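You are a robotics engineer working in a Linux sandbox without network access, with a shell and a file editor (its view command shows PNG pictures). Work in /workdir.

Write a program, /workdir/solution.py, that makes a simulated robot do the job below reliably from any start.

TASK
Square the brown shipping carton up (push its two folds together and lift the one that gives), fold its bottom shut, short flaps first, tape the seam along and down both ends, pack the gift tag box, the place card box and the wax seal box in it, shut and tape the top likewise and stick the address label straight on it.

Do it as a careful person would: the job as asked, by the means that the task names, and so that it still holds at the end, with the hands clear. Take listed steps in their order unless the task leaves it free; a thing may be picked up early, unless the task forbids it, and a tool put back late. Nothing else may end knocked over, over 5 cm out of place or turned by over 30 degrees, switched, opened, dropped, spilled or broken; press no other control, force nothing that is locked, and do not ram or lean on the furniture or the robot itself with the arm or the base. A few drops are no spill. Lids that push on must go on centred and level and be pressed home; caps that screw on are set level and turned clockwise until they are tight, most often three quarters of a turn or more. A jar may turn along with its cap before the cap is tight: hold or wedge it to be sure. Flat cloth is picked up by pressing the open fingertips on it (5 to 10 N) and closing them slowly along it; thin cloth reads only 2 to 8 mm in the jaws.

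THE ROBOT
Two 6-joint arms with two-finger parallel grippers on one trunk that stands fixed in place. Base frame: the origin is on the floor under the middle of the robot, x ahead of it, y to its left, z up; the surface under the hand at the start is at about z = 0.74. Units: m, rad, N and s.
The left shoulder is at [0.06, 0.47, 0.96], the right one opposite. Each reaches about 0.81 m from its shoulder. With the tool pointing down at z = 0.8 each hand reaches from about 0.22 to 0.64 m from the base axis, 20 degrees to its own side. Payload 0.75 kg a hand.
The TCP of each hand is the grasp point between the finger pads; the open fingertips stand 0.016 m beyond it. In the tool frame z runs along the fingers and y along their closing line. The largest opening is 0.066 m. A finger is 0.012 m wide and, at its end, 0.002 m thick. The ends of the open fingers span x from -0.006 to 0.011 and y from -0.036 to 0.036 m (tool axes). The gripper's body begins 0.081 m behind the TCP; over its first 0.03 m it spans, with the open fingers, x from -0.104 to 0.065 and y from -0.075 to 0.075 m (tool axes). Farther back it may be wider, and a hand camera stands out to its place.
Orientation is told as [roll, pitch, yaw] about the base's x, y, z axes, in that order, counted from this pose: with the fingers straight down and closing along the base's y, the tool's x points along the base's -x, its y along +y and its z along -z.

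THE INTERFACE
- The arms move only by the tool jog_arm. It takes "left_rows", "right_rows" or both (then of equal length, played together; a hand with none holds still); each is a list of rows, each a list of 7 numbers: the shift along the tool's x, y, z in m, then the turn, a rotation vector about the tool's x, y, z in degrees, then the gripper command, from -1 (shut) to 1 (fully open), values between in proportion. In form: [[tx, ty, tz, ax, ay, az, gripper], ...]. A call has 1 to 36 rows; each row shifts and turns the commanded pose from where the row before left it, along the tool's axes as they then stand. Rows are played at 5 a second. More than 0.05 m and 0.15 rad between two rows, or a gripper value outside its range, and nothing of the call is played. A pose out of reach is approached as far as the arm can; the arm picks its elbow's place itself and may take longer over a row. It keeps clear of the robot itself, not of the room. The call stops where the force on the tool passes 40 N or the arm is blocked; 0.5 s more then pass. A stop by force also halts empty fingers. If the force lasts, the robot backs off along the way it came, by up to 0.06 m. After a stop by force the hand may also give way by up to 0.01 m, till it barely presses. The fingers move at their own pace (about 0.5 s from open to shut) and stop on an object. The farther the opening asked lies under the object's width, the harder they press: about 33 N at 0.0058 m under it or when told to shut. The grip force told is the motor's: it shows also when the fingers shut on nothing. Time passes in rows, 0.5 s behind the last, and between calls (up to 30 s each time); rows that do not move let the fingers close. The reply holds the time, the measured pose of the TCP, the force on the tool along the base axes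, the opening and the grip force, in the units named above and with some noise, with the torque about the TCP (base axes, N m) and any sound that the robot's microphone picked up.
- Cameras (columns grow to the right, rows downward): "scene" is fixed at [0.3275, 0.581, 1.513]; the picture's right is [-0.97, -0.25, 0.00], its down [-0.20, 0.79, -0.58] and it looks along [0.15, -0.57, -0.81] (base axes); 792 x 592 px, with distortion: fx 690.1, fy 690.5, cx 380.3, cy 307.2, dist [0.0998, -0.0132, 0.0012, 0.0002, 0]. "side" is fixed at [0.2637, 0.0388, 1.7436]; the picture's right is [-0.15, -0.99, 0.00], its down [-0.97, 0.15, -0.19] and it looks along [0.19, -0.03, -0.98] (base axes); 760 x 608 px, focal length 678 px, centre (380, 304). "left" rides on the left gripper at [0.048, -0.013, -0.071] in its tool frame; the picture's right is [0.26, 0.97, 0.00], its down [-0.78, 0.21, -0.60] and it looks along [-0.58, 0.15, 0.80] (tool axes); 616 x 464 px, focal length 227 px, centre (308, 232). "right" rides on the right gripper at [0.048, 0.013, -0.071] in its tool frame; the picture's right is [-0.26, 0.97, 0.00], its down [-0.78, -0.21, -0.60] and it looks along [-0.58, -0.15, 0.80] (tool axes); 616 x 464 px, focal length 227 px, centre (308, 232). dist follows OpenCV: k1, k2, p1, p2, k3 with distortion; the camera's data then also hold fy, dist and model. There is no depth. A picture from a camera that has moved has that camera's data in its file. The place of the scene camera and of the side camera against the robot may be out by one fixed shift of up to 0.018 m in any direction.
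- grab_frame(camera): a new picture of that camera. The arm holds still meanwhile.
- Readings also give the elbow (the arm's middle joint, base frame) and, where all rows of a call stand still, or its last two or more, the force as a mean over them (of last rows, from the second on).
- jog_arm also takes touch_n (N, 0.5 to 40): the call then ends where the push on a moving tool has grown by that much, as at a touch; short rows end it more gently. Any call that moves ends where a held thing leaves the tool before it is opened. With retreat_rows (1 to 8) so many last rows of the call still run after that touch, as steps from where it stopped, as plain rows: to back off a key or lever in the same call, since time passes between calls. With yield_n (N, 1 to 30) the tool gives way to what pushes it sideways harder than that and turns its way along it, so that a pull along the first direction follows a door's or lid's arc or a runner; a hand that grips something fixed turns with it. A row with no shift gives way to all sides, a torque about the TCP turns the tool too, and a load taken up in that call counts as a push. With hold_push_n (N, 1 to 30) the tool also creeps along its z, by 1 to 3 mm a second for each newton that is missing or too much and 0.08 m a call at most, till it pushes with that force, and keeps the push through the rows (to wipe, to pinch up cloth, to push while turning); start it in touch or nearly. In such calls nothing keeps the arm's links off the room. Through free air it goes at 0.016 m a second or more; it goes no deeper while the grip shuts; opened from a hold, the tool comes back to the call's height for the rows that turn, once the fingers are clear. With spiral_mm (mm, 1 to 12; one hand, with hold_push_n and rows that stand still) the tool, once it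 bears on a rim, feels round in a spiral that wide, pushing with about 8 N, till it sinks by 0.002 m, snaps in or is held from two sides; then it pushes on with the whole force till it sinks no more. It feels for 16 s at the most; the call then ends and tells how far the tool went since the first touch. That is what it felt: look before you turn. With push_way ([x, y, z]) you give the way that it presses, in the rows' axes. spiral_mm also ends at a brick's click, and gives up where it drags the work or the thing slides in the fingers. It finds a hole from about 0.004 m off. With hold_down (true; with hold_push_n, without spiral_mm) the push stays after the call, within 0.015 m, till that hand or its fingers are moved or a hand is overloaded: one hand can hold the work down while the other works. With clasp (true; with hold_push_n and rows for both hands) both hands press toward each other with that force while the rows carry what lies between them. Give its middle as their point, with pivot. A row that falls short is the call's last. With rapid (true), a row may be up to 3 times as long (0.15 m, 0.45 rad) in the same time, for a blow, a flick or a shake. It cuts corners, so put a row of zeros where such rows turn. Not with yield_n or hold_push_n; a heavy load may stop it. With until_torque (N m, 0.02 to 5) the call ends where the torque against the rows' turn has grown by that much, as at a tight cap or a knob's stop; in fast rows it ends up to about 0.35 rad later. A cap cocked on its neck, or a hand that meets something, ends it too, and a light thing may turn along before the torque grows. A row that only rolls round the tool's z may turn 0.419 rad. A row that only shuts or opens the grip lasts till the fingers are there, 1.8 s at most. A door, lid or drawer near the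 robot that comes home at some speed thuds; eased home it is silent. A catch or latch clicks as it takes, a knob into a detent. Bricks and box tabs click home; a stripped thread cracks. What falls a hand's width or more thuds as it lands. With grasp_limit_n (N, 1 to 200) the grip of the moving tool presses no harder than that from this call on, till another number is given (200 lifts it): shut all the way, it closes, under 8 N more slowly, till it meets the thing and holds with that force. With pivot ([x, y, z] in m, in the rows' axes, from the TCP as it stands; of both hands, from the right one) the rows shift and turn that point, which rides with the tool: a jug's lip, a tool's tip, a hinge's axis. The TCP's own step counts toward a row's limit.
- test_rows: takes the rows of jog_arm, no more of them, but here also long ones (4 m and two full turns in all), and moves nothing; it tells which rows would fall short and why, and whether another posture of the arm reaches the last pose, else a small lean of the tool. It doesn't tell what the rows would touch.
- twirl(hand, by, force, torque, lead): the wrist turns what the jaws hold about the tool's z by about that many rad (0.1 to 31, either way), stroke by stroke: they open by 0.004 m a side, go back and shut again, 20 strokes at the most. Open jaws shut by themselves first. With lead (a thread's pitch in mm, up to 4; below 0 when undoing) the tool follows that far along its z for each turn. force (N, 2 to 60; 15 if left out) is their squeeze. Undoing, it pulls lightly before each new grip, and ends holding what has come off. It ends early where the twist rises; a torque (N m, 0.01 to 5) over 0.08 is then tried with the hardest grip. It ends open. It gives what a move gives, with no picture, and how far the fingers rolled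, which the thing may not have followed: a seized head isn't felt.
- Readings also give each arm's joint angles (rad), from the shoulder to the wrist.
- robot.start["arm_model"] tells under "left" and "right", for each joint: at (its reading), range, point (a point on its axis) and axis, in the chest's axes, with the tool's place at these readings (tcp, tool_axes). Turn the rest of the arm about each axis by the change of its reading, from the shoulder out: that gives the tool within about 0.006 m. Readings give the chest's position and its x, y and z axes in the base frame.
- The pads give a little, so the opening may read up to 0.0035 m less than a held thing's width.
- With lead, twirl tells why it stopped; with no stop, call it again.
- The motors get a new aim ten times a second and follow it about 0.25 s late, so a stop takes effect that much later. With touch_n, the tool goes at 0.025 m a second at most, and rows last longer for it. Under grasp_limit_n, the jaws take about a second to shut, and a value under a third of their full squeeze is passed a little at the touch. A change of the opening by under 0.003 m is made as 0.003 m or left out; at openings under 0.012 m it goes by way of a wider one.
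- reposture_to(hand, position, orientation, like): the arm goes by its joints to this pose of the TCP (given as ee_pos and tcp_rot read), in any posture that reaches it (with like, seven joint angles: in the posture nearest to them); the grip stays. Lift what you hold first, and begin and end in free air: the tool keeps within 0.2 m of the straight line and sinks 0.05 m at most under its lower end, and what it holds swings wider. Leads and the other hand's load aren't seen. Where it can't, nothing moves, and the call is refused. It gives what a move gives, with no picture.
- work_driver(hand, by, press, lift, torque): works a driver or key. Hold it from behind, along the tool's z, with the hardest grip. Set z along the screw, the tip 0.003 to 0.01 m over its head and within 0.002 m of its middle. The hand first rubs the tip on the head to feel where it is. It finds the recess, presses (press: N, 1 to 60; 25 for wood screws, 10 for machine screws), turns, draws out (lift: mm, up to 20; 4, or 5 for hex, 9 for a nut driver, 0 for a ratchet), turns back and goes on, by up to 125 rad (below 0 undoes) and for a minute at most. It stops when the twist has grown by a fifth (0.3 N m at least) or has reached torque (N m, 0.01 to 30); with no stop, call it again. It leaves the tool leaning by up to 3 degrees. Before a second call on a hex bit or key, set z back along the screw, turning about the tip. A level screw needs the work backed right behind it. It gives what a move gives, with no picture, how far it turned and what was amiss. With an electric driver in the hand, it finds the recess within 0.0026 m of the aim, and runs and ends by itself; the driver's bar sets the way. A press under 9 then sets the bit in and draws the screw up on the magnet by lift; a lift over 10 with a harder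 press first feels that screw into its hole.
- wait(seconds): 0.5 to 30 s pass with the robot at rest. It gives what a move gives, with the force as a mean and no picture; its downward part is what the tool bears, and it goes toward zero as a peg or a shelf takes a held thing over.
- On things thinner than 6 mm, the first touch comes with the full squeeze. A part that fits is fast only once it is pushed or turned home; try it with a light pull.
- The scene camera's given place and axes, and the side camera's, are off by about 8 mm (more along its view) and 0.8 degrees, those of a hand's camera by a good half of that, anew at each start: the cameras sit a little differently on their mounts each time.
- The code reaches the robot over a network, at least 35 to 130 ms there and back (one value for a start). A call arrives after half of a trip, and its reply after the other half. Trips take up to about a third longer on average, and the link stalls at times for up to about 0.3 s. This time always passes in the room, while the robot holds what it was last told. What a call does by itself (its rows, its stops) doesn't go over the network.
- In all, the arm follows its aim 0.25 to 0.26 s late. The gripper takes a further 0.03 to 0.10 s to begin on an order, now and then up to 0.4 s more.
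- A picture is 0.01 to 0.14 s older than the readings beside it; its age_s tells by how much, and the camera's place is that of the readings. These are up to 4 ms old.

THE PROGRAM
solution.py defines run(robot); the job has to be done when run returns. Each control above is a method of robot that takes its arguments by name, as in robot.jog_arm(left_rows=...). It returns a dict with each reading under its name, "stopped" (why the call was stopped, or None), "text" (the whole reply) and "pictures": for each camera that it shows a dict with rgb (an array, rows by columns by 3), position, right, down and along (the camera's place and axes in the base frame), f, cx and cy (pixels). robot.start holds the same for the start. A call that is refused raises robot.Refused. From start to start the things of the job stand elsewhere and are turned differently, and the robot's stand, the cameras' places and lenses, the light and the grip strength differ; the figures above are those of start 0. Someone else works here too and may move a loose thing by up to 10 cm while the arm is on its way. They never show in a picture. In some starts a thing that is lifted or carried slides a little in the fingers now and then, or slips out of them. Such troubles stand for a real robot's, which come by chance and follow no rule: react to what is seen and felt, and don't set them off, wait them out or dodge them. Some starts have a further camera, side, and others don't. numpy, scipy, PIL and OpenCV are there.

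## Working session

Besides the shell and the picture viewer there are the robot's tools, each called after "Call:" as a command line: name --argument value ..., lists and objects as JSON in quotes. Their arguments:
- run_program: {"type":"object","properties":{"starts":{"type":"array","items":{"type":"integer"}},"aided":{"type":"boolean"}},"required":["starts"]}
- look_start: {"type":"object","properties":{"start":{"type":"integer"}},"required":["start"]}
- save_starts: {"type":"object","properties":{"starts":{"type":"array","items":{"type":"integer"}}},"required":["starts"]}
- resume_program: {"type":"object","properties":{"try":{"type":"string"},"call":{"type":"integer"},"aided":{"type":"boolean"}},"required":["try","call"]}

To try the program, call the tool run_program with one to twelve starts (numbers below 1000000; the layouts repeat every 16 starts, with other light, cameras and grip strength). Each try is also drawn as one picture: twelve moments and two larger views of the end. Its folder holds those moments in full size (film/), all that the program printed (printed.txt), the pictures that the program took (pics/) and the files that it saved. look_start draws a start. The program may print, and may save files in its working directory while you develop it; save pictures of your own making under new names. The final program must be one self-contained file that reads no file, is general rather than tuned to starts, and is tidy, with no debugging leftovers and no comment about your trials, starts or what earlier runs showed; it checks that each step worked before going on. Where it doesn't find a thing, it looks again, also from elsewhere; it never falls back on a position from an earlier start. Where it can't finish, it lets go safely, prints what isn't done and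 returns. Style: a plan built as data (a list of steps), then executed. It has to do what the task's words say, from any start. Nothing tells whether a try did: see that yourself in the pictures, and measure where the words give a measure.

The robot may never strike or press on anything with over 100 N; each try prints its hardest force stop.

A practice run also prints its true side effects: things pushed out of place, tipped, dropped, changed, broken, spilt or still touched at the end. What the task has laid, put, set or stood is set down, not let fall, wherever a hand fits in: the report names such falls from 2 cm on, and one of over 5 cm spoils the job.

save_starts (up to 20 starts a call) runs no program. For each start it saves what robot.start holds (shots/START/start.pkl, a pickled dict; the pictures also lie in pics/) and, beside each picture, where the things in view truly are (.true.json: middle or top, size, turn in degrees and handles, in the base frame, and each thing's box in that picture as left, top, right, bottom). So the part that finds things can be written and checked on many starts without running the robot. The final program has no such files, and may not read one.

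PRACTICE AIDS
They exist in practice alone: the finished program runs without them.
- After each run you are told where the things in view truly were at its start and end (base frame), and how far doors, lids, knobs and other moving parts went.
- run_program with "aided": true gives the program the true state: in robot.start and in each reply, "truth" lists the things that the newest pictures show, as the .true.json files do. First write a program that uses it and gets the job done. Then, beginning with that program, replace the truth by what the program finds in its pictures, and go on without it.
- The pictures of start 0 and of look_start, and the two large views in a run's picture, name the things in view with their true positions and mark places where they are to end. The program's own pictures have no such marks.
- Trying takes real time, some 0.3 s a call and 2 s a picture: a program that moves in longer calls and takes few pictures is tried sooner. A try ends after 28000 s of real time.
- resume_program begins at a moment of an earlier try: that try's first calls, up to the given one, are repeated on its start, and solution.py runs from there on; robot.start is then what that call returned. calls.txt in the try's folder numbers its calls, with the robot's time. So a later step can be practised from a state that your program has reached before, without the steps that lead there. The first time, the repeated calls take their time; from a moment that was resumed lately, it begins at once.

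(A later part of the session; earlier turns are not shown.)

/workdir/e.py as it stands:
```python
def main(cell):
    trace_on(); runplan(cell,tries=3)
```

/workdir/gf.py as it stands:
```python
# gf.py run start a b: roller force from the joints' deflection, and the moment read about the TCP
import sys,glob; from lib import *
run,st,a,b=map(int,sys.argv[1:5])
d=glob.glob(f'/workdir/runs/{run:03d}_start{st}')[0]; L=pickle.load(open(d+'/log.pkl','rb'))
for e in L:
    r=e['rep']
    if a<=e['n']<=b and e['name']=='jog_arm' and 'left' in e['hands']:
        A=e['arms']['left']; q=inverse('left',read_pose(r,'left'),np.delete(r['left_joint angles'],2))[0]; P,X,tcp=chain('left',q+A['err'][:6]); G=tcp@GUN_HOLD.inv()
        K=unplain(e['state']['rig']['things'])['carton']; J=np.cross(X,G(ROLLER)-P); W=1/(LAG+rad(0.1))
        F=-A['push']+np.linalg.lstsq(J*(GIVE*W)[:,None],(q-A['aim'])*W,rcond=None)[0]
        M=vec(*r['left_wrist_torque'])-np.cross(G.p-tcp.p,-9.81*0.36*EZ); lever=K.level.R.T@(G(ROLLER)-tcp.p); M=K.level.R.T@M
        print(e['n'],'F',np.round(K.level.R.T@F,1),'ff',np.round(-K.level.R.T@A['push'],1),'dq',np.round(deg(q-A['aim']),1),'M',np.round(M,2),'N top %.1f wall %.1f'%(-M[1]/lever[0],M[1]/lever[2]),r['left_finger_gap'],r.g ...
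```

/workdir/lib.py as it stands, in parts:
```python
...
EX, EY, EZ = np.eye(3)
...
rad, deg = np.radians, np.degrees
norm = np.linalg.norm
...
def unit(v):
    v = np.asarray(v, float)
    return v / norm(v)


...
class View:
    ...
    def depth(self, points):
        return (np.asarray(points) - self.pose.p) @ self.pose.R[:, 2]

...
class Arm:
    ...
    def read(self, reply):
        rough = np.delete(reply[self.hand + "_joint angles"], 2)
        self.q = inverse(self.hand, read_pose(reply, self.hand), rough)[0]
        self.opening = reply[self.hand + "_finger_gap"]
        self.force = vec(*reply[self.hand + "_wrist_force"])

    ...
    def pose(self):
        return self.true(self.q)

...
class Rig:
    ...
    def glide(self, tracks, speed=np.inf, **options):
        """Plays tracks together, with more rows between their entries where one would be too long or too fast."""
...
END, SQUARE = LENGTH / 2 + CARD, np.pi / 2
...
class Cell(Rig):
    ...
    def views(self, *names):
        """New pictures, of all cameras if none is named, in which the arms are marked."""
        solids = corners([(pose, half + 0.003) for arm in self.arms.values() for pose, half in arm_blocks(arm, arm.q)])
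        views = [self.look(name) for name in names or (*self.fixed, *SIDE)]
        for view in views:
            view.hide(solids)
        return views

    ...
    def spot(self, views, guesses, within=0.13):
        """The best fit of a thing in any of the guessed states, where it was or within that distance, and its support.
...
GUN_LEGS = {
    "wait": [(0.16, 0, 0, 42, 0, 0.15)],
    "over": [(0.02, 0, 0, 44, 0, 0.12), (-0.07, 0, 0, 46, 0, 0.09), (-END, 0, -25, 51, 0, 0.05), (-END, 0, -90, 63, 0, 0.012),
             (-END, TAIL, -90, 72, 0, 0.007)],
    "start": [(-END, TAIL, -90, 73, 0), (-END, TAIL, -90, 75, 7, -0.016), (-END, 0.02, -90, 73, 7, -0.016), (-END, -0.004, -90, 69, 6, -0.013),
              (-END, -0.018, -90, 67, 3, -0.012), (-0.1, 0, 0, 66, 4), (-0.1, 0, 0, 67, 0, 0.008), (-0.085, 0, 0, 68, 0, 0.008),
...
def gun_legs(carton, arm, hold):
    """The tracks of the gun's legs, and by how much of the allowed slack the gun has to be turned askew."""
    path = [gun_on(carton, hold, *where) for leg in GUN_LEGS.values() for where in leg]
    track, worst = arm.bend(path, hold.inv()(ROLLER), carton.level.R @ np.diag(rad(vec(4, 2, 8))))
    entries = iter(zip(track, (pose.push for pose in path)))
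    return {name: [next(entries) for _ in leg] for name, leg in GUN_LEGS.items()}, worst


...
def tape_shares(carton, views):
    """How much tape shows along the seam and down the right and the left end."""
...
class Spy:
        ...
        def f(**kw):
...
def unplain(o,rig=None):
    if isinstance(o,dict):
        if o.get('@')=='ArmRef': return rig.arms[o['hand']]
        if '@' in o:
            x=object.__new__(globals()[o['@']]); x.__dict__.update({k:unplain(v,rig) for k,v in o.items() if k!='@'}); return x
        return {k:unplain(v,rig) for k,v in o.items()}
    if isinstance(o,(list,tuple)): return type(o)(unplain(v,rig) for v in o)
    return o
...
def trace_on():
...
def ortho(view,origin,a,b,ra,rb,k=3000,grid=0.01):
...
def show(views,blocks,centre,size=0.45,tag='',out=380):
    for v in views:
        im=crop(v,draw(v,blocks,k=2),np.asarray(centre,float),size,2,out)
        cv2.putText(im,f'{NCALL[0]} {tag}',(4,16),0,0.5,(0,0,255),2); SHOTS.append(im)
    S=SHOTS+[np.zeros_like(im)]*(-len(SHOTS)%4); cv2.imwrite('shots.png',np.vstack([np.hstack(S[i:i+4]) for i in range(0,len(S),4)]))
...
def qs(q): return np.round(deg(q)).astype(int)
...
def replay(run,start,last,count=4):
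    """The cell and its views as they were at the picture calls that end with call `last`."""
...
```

```bash
cd /workdir && cat > e87.py <<'EOF'
RESUME=(86,182,103)
LEAN=15
GUN_LEGS["edge"]=[(0.1, 0, 0, 31, 8, -0.006), (END + 0.005, 0, 0, 29, 8, -0.006), (END + 0.014, 0, 0, 27, 7, -0.003), (END + 0.022, 0.002, 0, 23, 4), (END, 0.008, 90, LEAN, 0, 0.006)]
GUN_LEGS["down"]=[(END,0.008,90,LEAN,4),(END,0.008,90,LEAN,7,-0.003),(END,0.008,90,LEAN,10,-0.006)]+[(END,d,90,LEAN,10,-0.006) for d in (0.002,-0.004,0.004,0.012,0.02,0.028,0.036)]
GUN_LEGS["cut"]=[(END, 0.034, 90, lean, 7, -0.004) for lean in (25,35, 41, 46, 51, 56)]
def main(cell):
    trace_on()
    left,right,carton=cell.left,cell.right,cell.carton
    legs,askew=gun_legs(carton,left,left.hold)
    print(qs(left.aim),qs(legs['along'][-1][0]))
    cell.glide({left: legs["edge"]}, 0.03)
    for k,w in enumerate(legs["down"]):
        cell.glide({left: [w], right: [(right.aim, -min(6,2+2*k) * carton.u)]}, 0.03)
    for tilt in legs["cut"]:
        cell.glide({left: [tilt]}, 0.06)
        if "snap" in cell.reply.get("heard", ""):
            break
    cell.glide({left: legs["away"][:1], right: [(right.aim, np.zeros(3))]}, 0.06)
    cell.glide({left: legs["away"][1:]}, 0.12)
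    v=cell.views('scene'); tape_shares(carton,v); show(v,[],carton.top-END*carton.u,0.25)
EOF
./mk e87.py
```

```text
(no output)
```

Call:
resume_program --try "runs/086_start103" --call 182 --aided true

```text
start 103: the program ran to its end; ended at 326 s after 17 calls; force stops 0; side effects: order gun is still touched; picture: runs/087_start103/film.png
truly, at the start (base frame, m): brown shipping carton middle [0.458, 0.085, 0.742], turned -97.0 degrees; gift tag box middle [0.436, -0.429, 0.764], turned 69.0 degrees; brown shipping carton inside top [0.418, 0.089, 0.818], turned -97.0 degrees; place card box middle [0.498, -0.298, 0.763], turned 69.0 degrees; wax seal box middle [0.541, -0.392, 0.766], turned 69.0 degrees; address label middle [0.325, 0.343, 0.815], turned -81.0 degrees; brown shipping carton left bottom flap middle [0.382, 0.124, 0.748], turned to 0.0 degrees (shut 90.0, open 0.0); brown shipping carton front bottom flap middle [0.375, 0.095, 0.742], turned to 0.0 degrees (shut 90.0, open 0.0); brown shipping carton left wall middle [0.461, 0.114, 0.748], turned to 2.0 degrees (shut 90.0, open 0.0); brown shipping carton back bottom flap middle [0.357, -0.054, 0.751], turned to 0.0 degrees (shut 90.0, open 0.0); label feeder middle [0.369, 0.35, 0.777], turned -81.0 degrees; brown shipping carton back wall middle [0.44, -0.064, 0.751], turned to 178.0 degrees (shut 90.0, open 0.0); brown shipping carton left top flap middle [0.541, 0.105, 0.748], turned to 0.0 degrees (shut 90.0, open 0.0); brown shipping carton front top flap middle [0.541, 0.075, 0.742], turned to 0.0 degrees (shut 90.0, open 0.0); brown shipping carton back top flap middle [0.523, -0.074, 0.751], turned to 0.0 degrees (shut 90.0, open 0.0); red tape gun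 middle [0.573, 0.384, 0.769], turned -91.0 degrees
truly, at the end (base frame, m): brown shipping carton middle [0.334, 0.034, 0.861], turned -73.0 degrees; gift tag box middle [0.436, -0.429, 0.764], turned 69.0 degrees; brown shipping carton inside top [0.408, 0.057, 0.901], turned -73.0 degrees; place card box middle [0.498, -0.298, 0.763], turned 69.0 degrees; wax seal box middle [0.541, -0.392, 0.766], turned 69.0 degrees; address label middle [0.325, 0.343, 0.815], turned -81.0 degrees; brown shipping carton right wall middle [0.439, -0.045, 0.861], turned to 89.9 degrees (shut 90.0, open 0.0); red tape gun middle [0.347, 0.232, 1.139], turned -77.0 degrees; brown shipping carton right bottom flap middle [0.428, -0.009, 0.903], turned to 89.9 degrees (shut 90.0, open 0.0); brown shipping carton right top flap middle [0.439, -0.045, 0.782], turned to -0.0 degrees (shut 90.0, open 0.0); brown shipping carton back bottom flap middle [0.445, 0.068, 0.907], turned to 90.2 degrees (shut 90.0, open 0.0); brown shipping carton front bottom flap middle [0.371, 0.045, 0.907], turned to 90.2 degrees (shut 90.0, open 0.0); brown shipping carton back wall middle [0.481, 0.079, 0.861], turned to 90.1 degrees (shut 90.0, open 0.0); brown shipping carton back top flap middle [0.481, 0.079, 0.778], turned to 0.5 degrees (shut 90.0, open 0.0); brown shipping carton front top flap middle [0.335, 0.035, 0.778], turned to 1.3 degrees (shut 90.0, open 0.0); brown shipping carton left bottom flap middle [0.388, 0.122, 0.903], turned to 89.9 degrees (shut 90.0, open 0.0)
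truly, parts that move: brown shipping carton left bottom flap turns from 90 (shut) to 0 (open) degrees: 0 at the start, 0 to 102.2 on the way, 89.9 at the end; brown shipping carton front bottom flap turns from 90 (shut) to 0 (open) degrees: 0 at the start, -0.6 to 90.3 on the way, 90.2 at the end; brown shipping carton left wall turns from 90 (shut) to 0 (open) degrees: 2 at the start, 2 to 135 on the way, 89.9 at the end; brown shipping carton back bottom flap turns from 90 (shut) to 0 (open) degrees: 0 at the start, -1.4 to 90.3 on the way, 90.2 at the end; brown shipping carton back wall turns from 90 (shut) to 0 (open) degrees: 178 at the start, 45 to 178 on the way, 90.1 at the end; brown shipping carton left top flap turns from 90 (shut) to 0 (open) degrees: 0 at the start, 0 to 0 on the way, 0 at the end; brown shipping carton front top flap turns from 90 (shut) to 0 (open) degrees: 0 at the start, -0.3 to 2.9 on the way, 1.3 at the end; brown shipping carton back top flap turns from 90 (shut) to 0 (open) degrees: 0 at the start, -0.1 to 2 on the way, 0.5 at the end
```

```bash
cd /workdir && cat runs/087_start103/out.txt; python3 gn.py 87 103 178 200; python3 gf.py 87 103 178 200 | sed 's/F \[.*ff/ff/'
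```

```text
[182]   gun_legs askew 1.1
[ 54 -25 137 -75  40 -24] [ 54 -25 137 -76  40 -24]
[196]   >> ['heard: snap']
[199]   tape_shares [0.31 0.   0.38] tails [-1, 0]
183 lean 17 + 0.9 roller read [-127    1  -15] true [-125   -2  -17] axis [4. 1.] C [0.338, 0.024] -74.0 
184 lean 17 + 3.7 roller read [-120   -3  -17] true [-125   -6  -28] axis [ 1. -0.] C [0.338, 0.021] -74.0 
185 lean 17 + 6.1 roller read [-115   -7  -18] true [-124   -9  -35] axis [-0. -1.] C [0.338, 0.021] -74.0 
186 lean 17 + 11.0 roller read [-110  -13  -20] true [-126  -17  -50] axis [-2. -1.] C [0.335, 0.024] -74.0 
187 lean 17 + 13.7 roller read [-108  -15   -9] true [-128  -17  -46] axis [-3. -1.] C [0.332, 0.025] -74.0 
188 lean 17 + 13.8 roller read [-108  -15   -4] true [-128  -17  -41] axis [-3. -1.] C [0.332, 0.026] -74.0 
189 lean 17 + 14.1 roller read [-108  -11  -12] true [-127  -14  -50] axis [-2. -1.] C [0.332, 0.026] -74.0 
190 lean 17 + 14.3 roller read [-108  -13  -20] true [-128  -16  -59] axis [-2. -1.] C [0.332, 0.026] -74.0 
191 lean 17 + 14.0 roller read [-108  -13  -28] true [-127  -17  -66] axis [-1. -1.] C [0.332, 0.026] -74.0 
192 lean 18 + 13.5 roller read [-108  -13  -37] true [-126  -18  -74] axis [-0. -1.] C [0.332, 0.027] -74.0 
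193 lean 18 + 13.5 roller read [-106  -16  -44] true [-123  -22  -80] axis [2. 1.] C [0.331, 0.027] -74.0 
194 lean 25 + 13.9 roller read [-109  -10  -34] true [-127  -18  -67] axis [ 0. -0.] C [0.335, 0.032] -73.0 
195 lean 34 + 14.0 roller read [-108  -10  -32] true [-129  -16  -60] axis [-2. -1.] C [0.334, 0.035] -73.0 
196 lean 40 + 13.8 roller read [-108   -7  -34] true [-131  -12  -58] axis [-2. -0.] C [0.334, 0.034] -73.0 snap
197 lean 48 + 11.9 roller read [-139    2  -35] true [-158    0  -51] axis [-0.  1.] C [0.334, 0.034] -73.0 
198 lean 41 + 12.5 roller read [-128    1  111] true [-146   -1   89] axis [ 0. -2.] C [0.334, 0.034] -73.0 
183 ff [0. 0. 0.] dq [-0.3  1.  -0.4 -0.3 -0.1 -1. ] M [-0.21  0.12 -0.03] N top -0.7 wall -1.4 0.0219 
184 ff [-4.   0.   0.8] dq [ 0.   1.  -0.3 -0.9 -0.3 -1. ] M [-0.08  0.25  0.16] N top -1.5 wall -3.0 0.0223 
185 ff [-7.  -0.   1.4] dq [ 0.3  1.2 -0.1 -1.5  0.2 -0.9] M [-0.01  0.31  0.09] N top -1.9 wall -3.7 0.0231 
186 ff [-10.   0.   2.] dq [ 0.9  1.1 -0.2 -1.9 -0.4 -1. ] M [0.21 0.34 0.09] N top -2.1 wall -4.0 0.0248 
187 ff [-10.   0.   2.] dq [ 1.2  0.6 -0.1 -2.1 -0.2 -0.9] M [0.17 0.27 0.07] N top -1.6 wall -3.2 0.0254 
188 ff [-10.   0.   2.] dq [ 1.1  0.4 -0.2 -2.  -0.8 -0.9] M [-0.1   0.42 -0.04] N top -2.5 wall -5.0 0.0255 
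189 ff [-10.   0.   2.] dq [ 1.   1.  -0.5 -1.8 -0.1 -1.2] M [-0.16  0.53 -0.07] N top -3.2 wall -6.2 0.0256 
190 ff [-10.   0.   2.] dq [ 0.8  1.1 -0.3 -2.2 -0.1 -0.7] M [-0.15  0.49 -0.18] N top -3.0 wall -5.9 0.0256 
191 ff [-10.   0.   2.] dq [ 1.   0.8 -0.3 -1.9 -0.2 -1.4] M [-0.12  0.53 -0.23] N top -3.2 wall -6.2 0.0256 
192 ff [-10.   0.   2.] dq [ 0.7  1.1 -0.4 -2.5 -0.1 -1.4] M [ 0.07  0.37 -0.17] N top -2.3 wall -4.3 0.0256 
193 ff [-10.   0.   2.] dq [ 1.   0.9 -0.3 -2.1 -0.6 -0.3] M [ 0.18  0.21 -0.03] N top -1.3 wall -2.4 0.0256 
194 ff [-7.  -0.   1.4] dq [ 0.9  0.3 -0.4 -1.3 -0.6  0.4] M [0.22 0.16 0.04] N top -1.0 wall -1.5 0.0256 
195 ff [-7.  -0.   1.4] dq [ 1.1  0.3 -0.2 -1.  -0.3  1.3] M [0.25 0.15 0.08] N top -1.1 wall -1.1 0.0256 
196 ff [-7.  -0.   1.4] dq [ 0.7  0.9 -0.5 -0.7 -0.6  1.6] M [0.16 0.12 0.02] N top -1.0 wall -0.8 0.0256 snap
197 ff [0. 0. 0.] dq [-0.2  0.1  0.1 -1.1 -0.4  0.9] M [ 0.04 -0.17 -0.27] N top 1.8 wall 1.1 0.0251 
198 ff [0. 0. 0.] dq [-0.3 -0.   0.1 -0.1 -0.5 -0.2] M [ 0.14 -0.14 -0.23] N top 1.2 wall 1.0 0.0251 
```

View /workdir/runs/087_start103/shots.png

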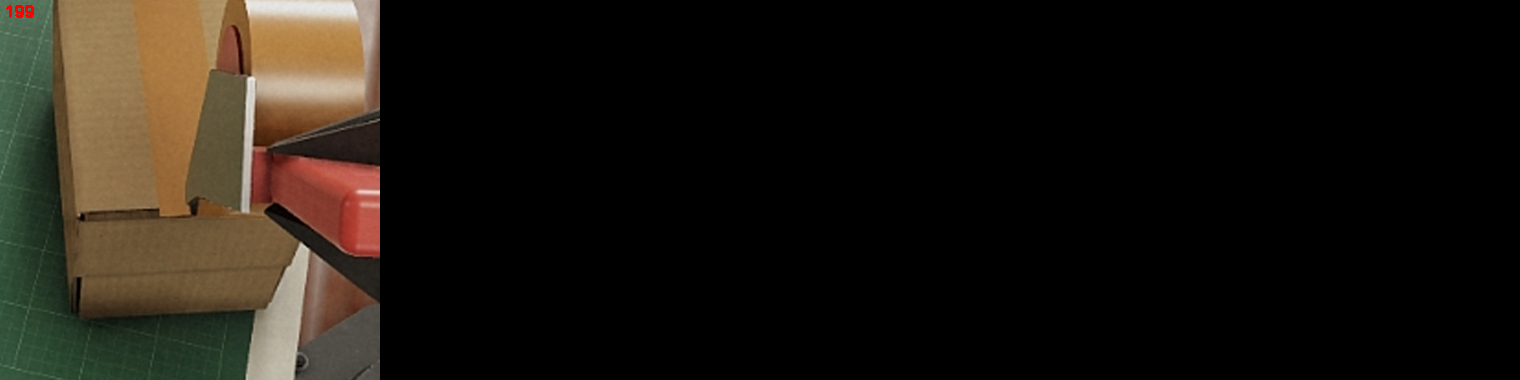

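```bash
cd /workdir && python3 gn.py 86 103 168 183;  python3 gf.py 86 103 168 183 | sed 's/F \[.*ff/ff/'; ls runs/076* runs/075* -d; cat e75.py | head -50
```

```text
168 lean 51 + 0.7 roller read [136  -2  52] true [135  -5  53] axis [-2.  1.] C [0.34, 0.022] -74.0 
169 lean 51 + 0.5 roller read [136   0  53] true [135  -3  53] axis [-2.  0.] C [0.34, 0.022] -74.0 
170 lean 70 + 0.7 roller read [130   1 -42] true [129  -2 -41] axis [-9. -2.] C [0.34, 0.022] -74.0 
171 lean 71 + -0.3 roller read [71  4 15] true [75  0 16] axis [-0. -1.] C [0.34, 0.022] -74.0 rip, rip, rip, rip
172 lean 74 + -0.3 roller read [54  3 15] true [58 -1 15] axis [-1. -1.] C [0.34, 0.022] -74.0 rip
174 lean 48 + 0.1 roller read [-97   3  14] true [-95  -1  14] axis [ 1. -1.] C [0.34, 0.022] -74.0 rip, rip, rip, rip
175 lean 40 + -0.3 roller read [-99   1  14] true [-95  -3  14] axis [ 1. -0.] C [0.34, 0.022] -74.0 
183 lean 26 + 1.4 roller read [-126    1   -5] true [-127   -3   -8] axis [2. 0.] C [0.34, 0.022] -74.0 
168 ff [0. 0. 0.] dq [ 0.   0.4 -0.2  0.5 -0.1 -0.3] M [ 0.14 -0.15 -0.11] N top 1.7 wall 0.9 0.0219 
169 ff [0. 0. 0.] dq [-0.   0.6 -0.5  0.3  0.1 -0.4] M [-0.15 -0.04 -0.01] N top 0.5 wall 0.3 0.0219 
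170 ff [0. 0. 0.] dq [-0.1  0.6 -1.4  0.4  0.4 -0.4] M [0.06 0.14 0.15] N top -4.0 wall -0.7 0.0219 
171 ff [ 1.6 -0.   8. ] dq [-0.1  0.2 -0.8 -0.6  0.1  1.1] M [ 0.19 -0.68 -0.1 ] N top 22.4 wall 3.7 0.0219 rip, rip, rip, rip
172 ff [ 1.6 -0.   8. ] dq [-0.2  0.1 -0.6 -0.3 -0.2  0.5] M [ 0.12 -0.57 -0.14] N top 27.9 wall 3.1 0.0219 rip
174 ff [ 0.8 -0.   4. ] dq [-0.2  0.3 -0.4  0.  -0.5 -0.5] M [-0.12 -0.18  0.19] N top 1.8 wall 1.1 0.0219 rip, rip, rip, rip
175 ff [ 0.8 -0.   4. ] dq [-0.6  0.2 -0.6  0.6 -0.7 -1.1] M [ 0.07 -0.32  0.25] N top 2.7 wall 2.3 0.0219 
183 ff [0. 0. 0.] dq [ 0.2  1.1 -0.3 -0.3  0.3 -0.3] M [-0.2   0.01 -0.11] N top -0.1 wall -0.1 0.022 
runs/075_start6
runs/076_start6
def main(cell):
    left,right=cell.left,cell.right
    cell.carry(left,'tape gun',GUN_HOLD)
    carton, support = cell.carton.folded(90, 90, 90, 90).fitted(cell.views(), WIDE)
    place=min(product((0.035, 0.015, 0.055), (0, -15, 15, 30)),key=lambda p:sum(flat_on(carton,*p,0.014,0).gap(right.goal)*vec(1,0.2)))
    legs, askew = gun_legs(carton, left, left.hold); print(cs(carton),place,askew)
    cell.things["carton"] = carton
    cell.glide({left: legs["over"][:-2]}, 0.15)
    cell.settle(left)
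    cell.glide({left: legs["over"][-2:]}, 0.08); gt(cell,'over')
    for k,e in enumerate(legs['start']): cell.glide({left:[e]},0.033); gt(cell,f'start{k}')
    cell.move({right: [flat_on(carton, *place, *where) for where in HOLDER_ASIDE]}, 0.08); gt(cell,'aside')
    for k,e in enumerate(legs['along']): cell.glide({left:[e]},0.05); gt(cell,f'along{k}')
    cell.move({right: right.goal + 0.04 * EZ}, 0.1)
    right.point, right.grip = TIP, 1.0
    stop = Way(right, [[backstop(carton, 0.04) + 0.07 * EZ, backstop(carton, 0.015), backstop(carton, 0, 1)]])
    cell.begin(stop)
    cell.move({right: stop.path[2]}, 0.04)
    for k,e in enumerate(legs['edge']): cell.glide({left:[e]},0.03); gt(cell,f'edge{k}')
    cell.glide({left: legs["down"][:2], right: [(right.aim, -force * carton.u) for force in (2, 6)]}, 0.03); gt(cell,'down')
    for k,e in enumerate(legs['down'][2:]): cell.glide({left:[e]},0.03); gt(cell,f'down{k}')
    for tilt in legs["cut"]:
        cell.glide({left: [tilt]}, 0.06); gt(cell,'cut')
        if "snap" in cell.reply.get("heard", ""):
            break
    cell.glide({left: legs["away"][:1], right: [(right.aim, np.zeros(3))]}, 0.06); gt(cell,'away')
    cell.glide({left: legs["away"][1:]}, 0.12); gt(cell,'away')
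    cell.move({right: stop.path[1::-1]})
    shot(cell,'right',carton.top+END*carton.u-0.02*EZ,0.16,'right end')
    put_back(cell,left); cell.watch(carton.top); views=cell.views(); carton=cell.locate(carton,views=views); print(tape_shares(carton,views)); keep(views,'end')
    show(views[:3],[],carton.top,0.34)
```

```bash
cd /workdir && ./mk e.py && cat > lw.py <<'EOF'
# lw.py run:start ... : the left (or right, -r) wall at each tape check
import sys,re,glob; from lib import *
ims=[]; k=1 if '-r' in sys.argv else -1
for a in [a for a in sys.argv[1:] if a[0]!='-']:
    run,st=map(int,a.split(':')); d=f'runs/{run:03d}_start{st}'
    for m in re.finditer(r'\[(\d+)\]   tape_shares (.*)',open(d+'/out.txt').read()):
        n=int(m[1]); cell=replay(run,st,n); c=cell.carton; views=cell.views(*cell.fixed,'left','right'); c=cell.spot(views,[c])[0]
        v=max(views,key=lambda v:unit(v.pose.p-c.top-k*END*c.u)@(k*c.u)*v.f[0]/v.depth(c.top))
        im=ortho(v,c.top+k*END*c.u,k*c.w,EZ,(-0.05,0.05),(-0.095,0.015),1500,0); cv2.putText(im,f'{a} {n}',(2,12),0,0.4,(0,0,255)); cv2.putText(im,m[2].split('tails')[-1],(2,160),0,0.4,(0,0,255)); ims.append(im[:165,:150])
ims+=[np.zeros_like(ims[0])]*(-len(ims)%9); cv2.imwrite('v/lw.png',np.vstack([np.hstack(ims[i:i+9]) for i in range(0,len(ims),9)]))
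EOF
python3 lw.py 86:101 86:103 86:106 86:108 86:97 86:96 82:33 82:44 81:17 82:52 82:40 82:46
```

```text
(no output)
```

View /workdir/v/lw.png

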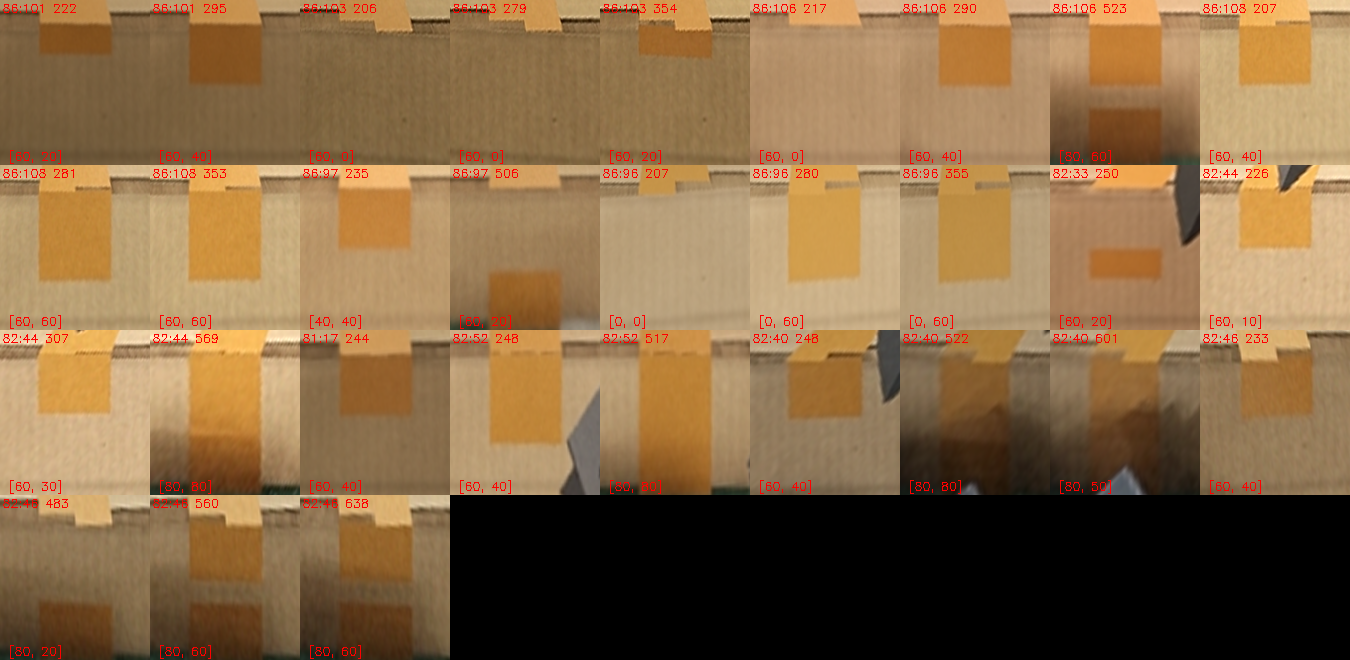

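```bash
cd /workdir && cat kl.py; grep -h "best_site" runs/086_start*/out.txt | head -5; cat src/g_site.py; python3 - <<'EOF'
import pickle,glob
from lib import *
for d in sorted(glob.glob('runs/08[126]_start*')):
    L=pickle.load(open(d+'/log.pkl','rb')); seen=set()
    for e in L:
        if e['name']=='jog_arm' and len(e['hands'])==2 and abs(norm(e['arms']['right']['push'])-6)<0.1 and e['state']['arms']['left']['carried']=='tape gun':
            T=unplain(e['state']['rig']['things']); K=T['carton']
            if K.stance not in seen: seen.add(K.stance); print(d[5:],e['n'],K.stance,np.round(K.x[:2],3),round(deg(K.x[2])),'edge',round(e['state']['rig']['mat'][0]-0.235,3),'feeder',np.round(T['label feeder'].x[:2],2),qs(e['arms']['left']['aim']))
EOF
```

```text
from lib import *
import copy as cp
base=cp.deepcopy(GUN_LEGS)
for run,st,n in ((86,103,183),(86,102,183),(86,104,227),(86,96,183),(86,97,209),(86,97,482),(86,106,500),(86,98,427),(82,46,455),(82,40,493)):
    cell=restore(None,(run,n,st)); c=cell.carton; arm=cell.left; out=[]
    for lean in (25,15,8,0):
        GUN_LEGS.update(cp.deepcopy(base)); d=lean-25
        GUN_LEGS['edge'][-2:]=[(*e[:3],e[3]+d*k,*e[4:]) for e,k in zip(base['edge'][-2:],(0.3,1))]
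        GUN_LEGS['down']=[(*e[:3],e[3]+d,*e[4:]) for e in base['down']]
        legs,askew=gun_legs(c,arm,arm.hold); q=legs['down'][0][0]; q2=legs['down'][-1][0]
        B=arm_blocks(arm,q2); cl=min(clearance(B,cell.things['label feeder'].blocks()),9)
        out.append(f'{lean}: k{askew:.1f} q{qs(q)[1:5]} f{cl*1e3:.0f} b{clearance(B[:-1],cell.obstacles()[:3])*1e3:.0f}')
    print(st,c.stance[:3],np.round(c.x[:2],2),round(deg(c.x[2])),' | '.join(out))
[33]   best_site [0.521 0.08 ] -95 gain 62.3
[69]   best_site [0.521 0.066] -95 gain 0.9
[104]   best_site [0.395 0.052] -75 gain 521.1
[159]   best_site [0.395 0.08 ] -70 gain 0.2
[167]   best_site [0.395 0.08 ] -70 gain 0.2
# ---------------------------------------------------------------- where the carton should be

REACH = 0.585                                           # how far from the shoulder a wrist works well
DETOUR = 1.2                                            # what it costs to have the carton moved once more
FIELD_CORNER, FIELD_STEP = vec(0.1, -0.6, TABLE), 0.004


def lack(margin, wanted):
    """A cost that is 0 while a margin is as wide as wanted, and 1 when it is used up."""
    return np.maximum(0, 1 - margin / wanted) ** 2


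def room_field(cell):
    """On a grid over the table: how far it is to the nearest thing other than the carton."""
    x, y, z = (low + np.arange(0, size, FIELD_STEP) for low, size in zip(FIELD_CORNER, (0.7, 1.2, 0.12)))
    field = np.inf
    for pose, half in cell.obstacles("carton"):
        beside = (np.abs((table_grid(x, y, TABLE) - pose.p) @ pose.R) - half)[..., :2].max(-1)
        field = np.minimum(field, np.maximum(beside[..., None], z - pose.p[2] - half[2]))
    return field


def site_costs(cell, carton, sites, hands=(), blocks=()):
    """How badly each site (x, y, yaw) suits some work, which is told for the carton where it is: the carton has to be on
    the table, the hands ([(arm, pose)]) at ease, and all of them and the further blocks clear of the other things."""
    turns = Rotation.from_euler("z", sites[:, 2:] - carton.x[2]).as_matrix()

    def moved(points, which=slice(None)):
        return (np.reshape(points, (-1, 3)) - carton.x[:3] * (1, 1, 0)) @ turns[which].swapaxes(1, 2) + sites[which, None] * (1, 1, 0)

    cost = lack(moved(carton.feet())[..., 0].min(1) - cell.edge, 0.015)
    for arm in {arm for arm, _ in hands}:
        poses = [pose for other, pose in hands if other is arm]
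        places, axes = moved([pose.p for pose in poses]) - arm.error[6:9], turns[:, None] @ [pose.R for pose in poses]
        cost += lack(REACH - norm(places - HAND * axes[..., 2] - shoulder(arm.hand), axis=-1).max(1), 0.02)
        cost += lack(arm.ease(solutions(arm.hand, places, axes) - arm.error[:6]).max(0).min(1) - 0.1, 0.12)
    blocks = [*carton.blocks(), *blocks]
    points = np.vstack([surface(blocks, 0.02), *corners(blocks), *(pose(hand_points()) for _, pose in hands)])
    points, room, field = points[points[:, 2] < TABLE + 0.11], np.full(len(sites), -0.03), room_field(cell)
    for some in np.array_split(np.flatnonzero(cost < cost.min() + 5), 20):
        room[some] = map_coordinates(field, (moved(points, some) - FIELD_CORNER).T / FIELD_STEP, order=0, mode="nearest").min(0)
    return cost + lack(room, 0.02) + 2 * lack(room, 0.007)


def best_site(cell, carton, needs, wishes=()):
    """The carton at the best site, and how much better that is than where it is. The needs, and the wishes of later
    work, are functions that give the costs of sites."""
    axes = np.arange(cell.edge + 0.04, 0.6, 0.014), np.arange(-0.2, 0.26, 0.014), rad(np.arange(-105, -54, 5))
    sites = np.vstack([np.stack(np.meshgrid(*axes), -1).reshape(-1, 3), carton.x[:3]])
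    costs = 2 * norm(sites[:, :2] - carton.x[:2], axis=1) + 0.5 * np.abs(wrap(sites[:, 2] - carton.x[2]))
    costs += sum(need(cell, carton, sites) for need in needs) + sum(np.minimum(DETOUR, wish(cell, carton, sites)) for wish in wishes)
    return carton.at(sites[costs.argmin()]), costs[-1] - costs.min()


def holding(*hands):
    """The need to keep these holds ((arm, pose)) on the carton."""
    return lambda cell, carton, sites: site_costs(cell, carton, sites, hands)


def slide(cell, arms, carton, site, lead=0.0, speed=0.05):
    """The hands, as they hold the carton, take it over the table to a site."""
    distance, turn = carton.level.gap(site.level)
    steps = np.linspace(0, 1, int(max(distance / 0.02, turn / 0.1)) + 2)[1:]
    paths = {arm: [carton.level.toward(site.level, t) @ carton.level.inv() @ arm.goal for t in steps] for arm in arms}
    cell.move({arm: [pose.pushing(arm.push + lead * unit(path[-1].p - arm.goal.p)) for pose in path] for arm, path in paths.items()}, speed)
    cell.things["carton"] = site


def flap_holds(cell, carton):
    """For each hand that is to slide the open carton, the poses in which it may pinch a short flap by its free edge."""
    if carton.stance == "lying":
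        up = carton.level.R @ vec(np.cos(carton.shear), 0, np.sin(carton.shear))
        point = carton.pose((-LENGTH / 2 - 0.001, 0.026 - HEIGHT / 2 - FLAP, 0.001)) + 0.105 * up
        return {cell.right: [tips_at(point, aim(carton.w * np.cos(rad(lean)) - up * np.sin(rad(lean)), roll * up))
                             for lean in (48, 38, 56) for roll in (-1, 1)]}
    flaps = {arm: carton.hinge(2 + arm.side) @ Pose(R=rot(carton.flaps[2 + arm.side] * EY)) for arm in (cell.left, cell.right)}
    return {arm: [tips_at(flap((FLAP - 0.022) * EZ), aim(carton.w * np.sin(rad(lean)) - flap.R[:, 2] * np.cos(rad(lean)), roll * carton.w))
                  for lean, roll in ((20, -1), (20, 1), (32, -1), (5, -1), (-12, -1))] for arm, flap in flaps.items()}


def bring(cell, need, *wishes):
    """If the open carton is badly placed for some work, takes it by its short flaps and slides it to a better site."""
    carton = cell.carton
    if need(cell, carton, carton.x[None, :3])[0] < 0.6 * DETOUR:
        return carton
    holds = flap_holds(cell, carton)
    site, gain = best_site(cell, carton, [need, holding(*((arm, poses[0]) for arm, poses in holds.items()))], wishes)
    if gain < 0.6 * DETOUR:
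        return carton
    ways, shift, arms = [], site.level @ carton.level.inv(), list(holds)
    for arm, poses in holds.items():
        arm.grip = grip_for(0.03)
        paths = [[backed(hold, 0.06) + 0.04 * EZ, backed(hold, 0.06), hold, shift @ hold, backed(shift @ hold, 0.05)] for hold in poses]
        ways.append(Way(arm, paths, cell.obstacles("carton") + cell.table))
    cell.approach("carton", *ways)
    cell.move({way.arm: way.path[2] for way in ways}, 0.06)
    cell.pinch(*arms)
    slide(cell, arms, cell.carton, site, 1.5)
    cell.move({arm: eased([arm.goal]) for arm in arms})
    cell.release(arms, 0.025)
    cell.move({arm: backed(arm.goal, 0.06) for arm in arms}, 0.1)
    return cell.locate(cell.carton)


081_start17 221 upturned [0.471 0.064] -75 edge 0.377 feeder [0.49 0.48] [  39  -15  151 -133   35   38]
081_start20 223 upturned [0.393 0.057] -76 edge 0.241 feeder [0.36 0.43] [  57  -30  161 -116   40   27]
081_start24 221 upturned [0.364 0.024] -72 edge 0.233 feeder [0.35 0.22] [  81  -26  160 -100   54   20]
081_start25 307 upturned [0.38  0.028] -80 edge 0.233 feeder [0.37 0.24] [  56  -27  159 -118   37   25]
081_start25 628 upright [ 0.428 -0.017] -85 edge 0.233 feeder [0.37 0.24] [  41    8  151 -162   52   62]
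081_start28 202 upturned [0.393 0.056] -74 edge 0.225 feeder [0.34 0.38] [  56  -28  160 -112   41   26]
081_start28 453 upright [0.421 0.076] -67 edge 0.225 feeder [0.34 0.38] [  59   -3  165 -125   60   56]
081_start30 208 upturned [0.39  0.055] -75 edge 0.281 feeder [0.41 0.27] [  58  -31  161 -112   38   25]
081_start30 459 upright [0.433 0.009] -79 edge 0.281 feeder [0.41 0.27] [  45    4  155 -156   53   66]
081_start31 224 upturned [0.39  0.053] -76 edge 0.293 feeder [0.44 0.26] [  55  -33  163 -113   37   24]
081_start31 476 upright [0.433 0.025] -74 edge 0.293 feeder [0.44 0.26] [  50    1  160 -143   56   59]
082_start33 227 upturned [0.483 0.066] -73 edge 0.389 feeder [0.5 0.5] [  42  -16  152 -131   36   39]
082_start38 203 upturned [0.386 0.052] -74 edge 0.233 feeder [0.35 0.26] [  57  -30  162 -110   42   24]
082_start40 224 upturned [0.372 0.029] -81 edge 0.237 feeder [0.35 0.24] [  61  -26  160 -125   38   32]
082_start40 495 upright [0.44  0.011] -82 edge 0.237 feeder [0.35 0.24] [  43    7  154 -163   53   63]
082_start41 243 upturned [0.382 0.029] -79 edge 0.233 feeder [0.37 0.24] [  58  -23  160 -119   44   31]
082_start41 552 upright [ 0.427 -0.018] -86 edge 0.233 feeder [0.37 0.24] [  41    7  150 -164   50   63]
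082_start44 203 upturned [0.385 0.067] -70 edge 0.241 feeder [0.35 0.38] [ 69 -33 164 -99  51  19]
082_start44 546 upright [0.434 0.09 ] -67 edge 0.241 feeder [0.35 0.38] [  59   -4  167 -125   60   55]
082_start46 209 upturned [0.376 0.049] -74 edge 0.285 feeder [0.41 0.26] [  66  -32  164 -110   46   27]
082_start46 457 upright [0.436 0.009] -80 edge 0.285 feeder [0.41 0.26] [  42    6  156 -161   56   68]
082_start47 225 upturned [0.378 0.059] -75 edge 0.265 feeder [0.41 0.26] [  55  -31  163 -115   41   28]
082_start47 565 upright [0.407 0.024] -75 edge 0.265 feeder [0.41 0.26] [  50    2  160 -146   56   62]
082_start52 224 upturned [0.397 0.084] -69 edge 0.245 feeder [0.36 0.44] [  68  -34  163 -103   51   21]
082_start52 495 upright [0.438 0.07 ] -69 edge 0.245 feeder [0.36 0.44] [  57   -1  163 -134   60   59]
086_start101 201 upturned [0.39 0.05] -75 edge 0.217 feeder [0.33 0.36] [  56  -23  158 -115   41   30]
086_start102 185 upturned [0.377 0.028] -79 edge 0.229 feeder [0.35 0.24] [  51  -31  162 -118   36   26]
086_start103 185 upturned [0.398 0.057] -74 edge 0.265 feeder [0.35 0.37] [  51  -22  157 -114   44   31]
086_start104 229 upturned [0.372 0.023] -80 edge 0.217 feeder [0.33 0.22] [  56  -27  159 -122   32   25]
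086_start106 196 upturned [0.382 0.074] -69 edge 0.289 feeder [0.38 0.3 ] [ 76 -30 163 -96  55  25]
086_start106 502 upright [0.443 0.039] -73 edge 0.289 feeder [0.38 0.3 ] [  53    3  158 -139   55   62]
086_start108 185 upturned [0.391 0.055] -74 edge 0.241 feeder [0.35 0.38] [  58  -33  163 -109   39   21]
086_start109 257 upturned [0.389 0.079] -70 edge 0.297 feeder [0.43 0.33] [ 70 -36 164 -96  45  20]
086_start96 185 upturned [0.385 0.071] -70 edge 0.293 feeder [0.43 0.39] [ 72 -34 163 -99  51  15]
086_start97 211 upturned [0.478 0.067] -73 edge 0.389 feeder [0.5  0.48] [  41  -19  154 -131   34   37]
086_start97 484 upright [0.481 0.061] -72 edge 0.389 feeder [0.5  0.48] [  39    3  157 -151   54   62]
086_start98 207 upturned [0.418 0.08 ] -68 edge 0.321 feeder [0.47 0.33] [  51  -29  161 -113   43   29]
086_start98 429 upright [0.415 0.05 ] -73 edge 0.321 feeder [0.47 0.33] [  44   -1  163 -149   58   66]
```

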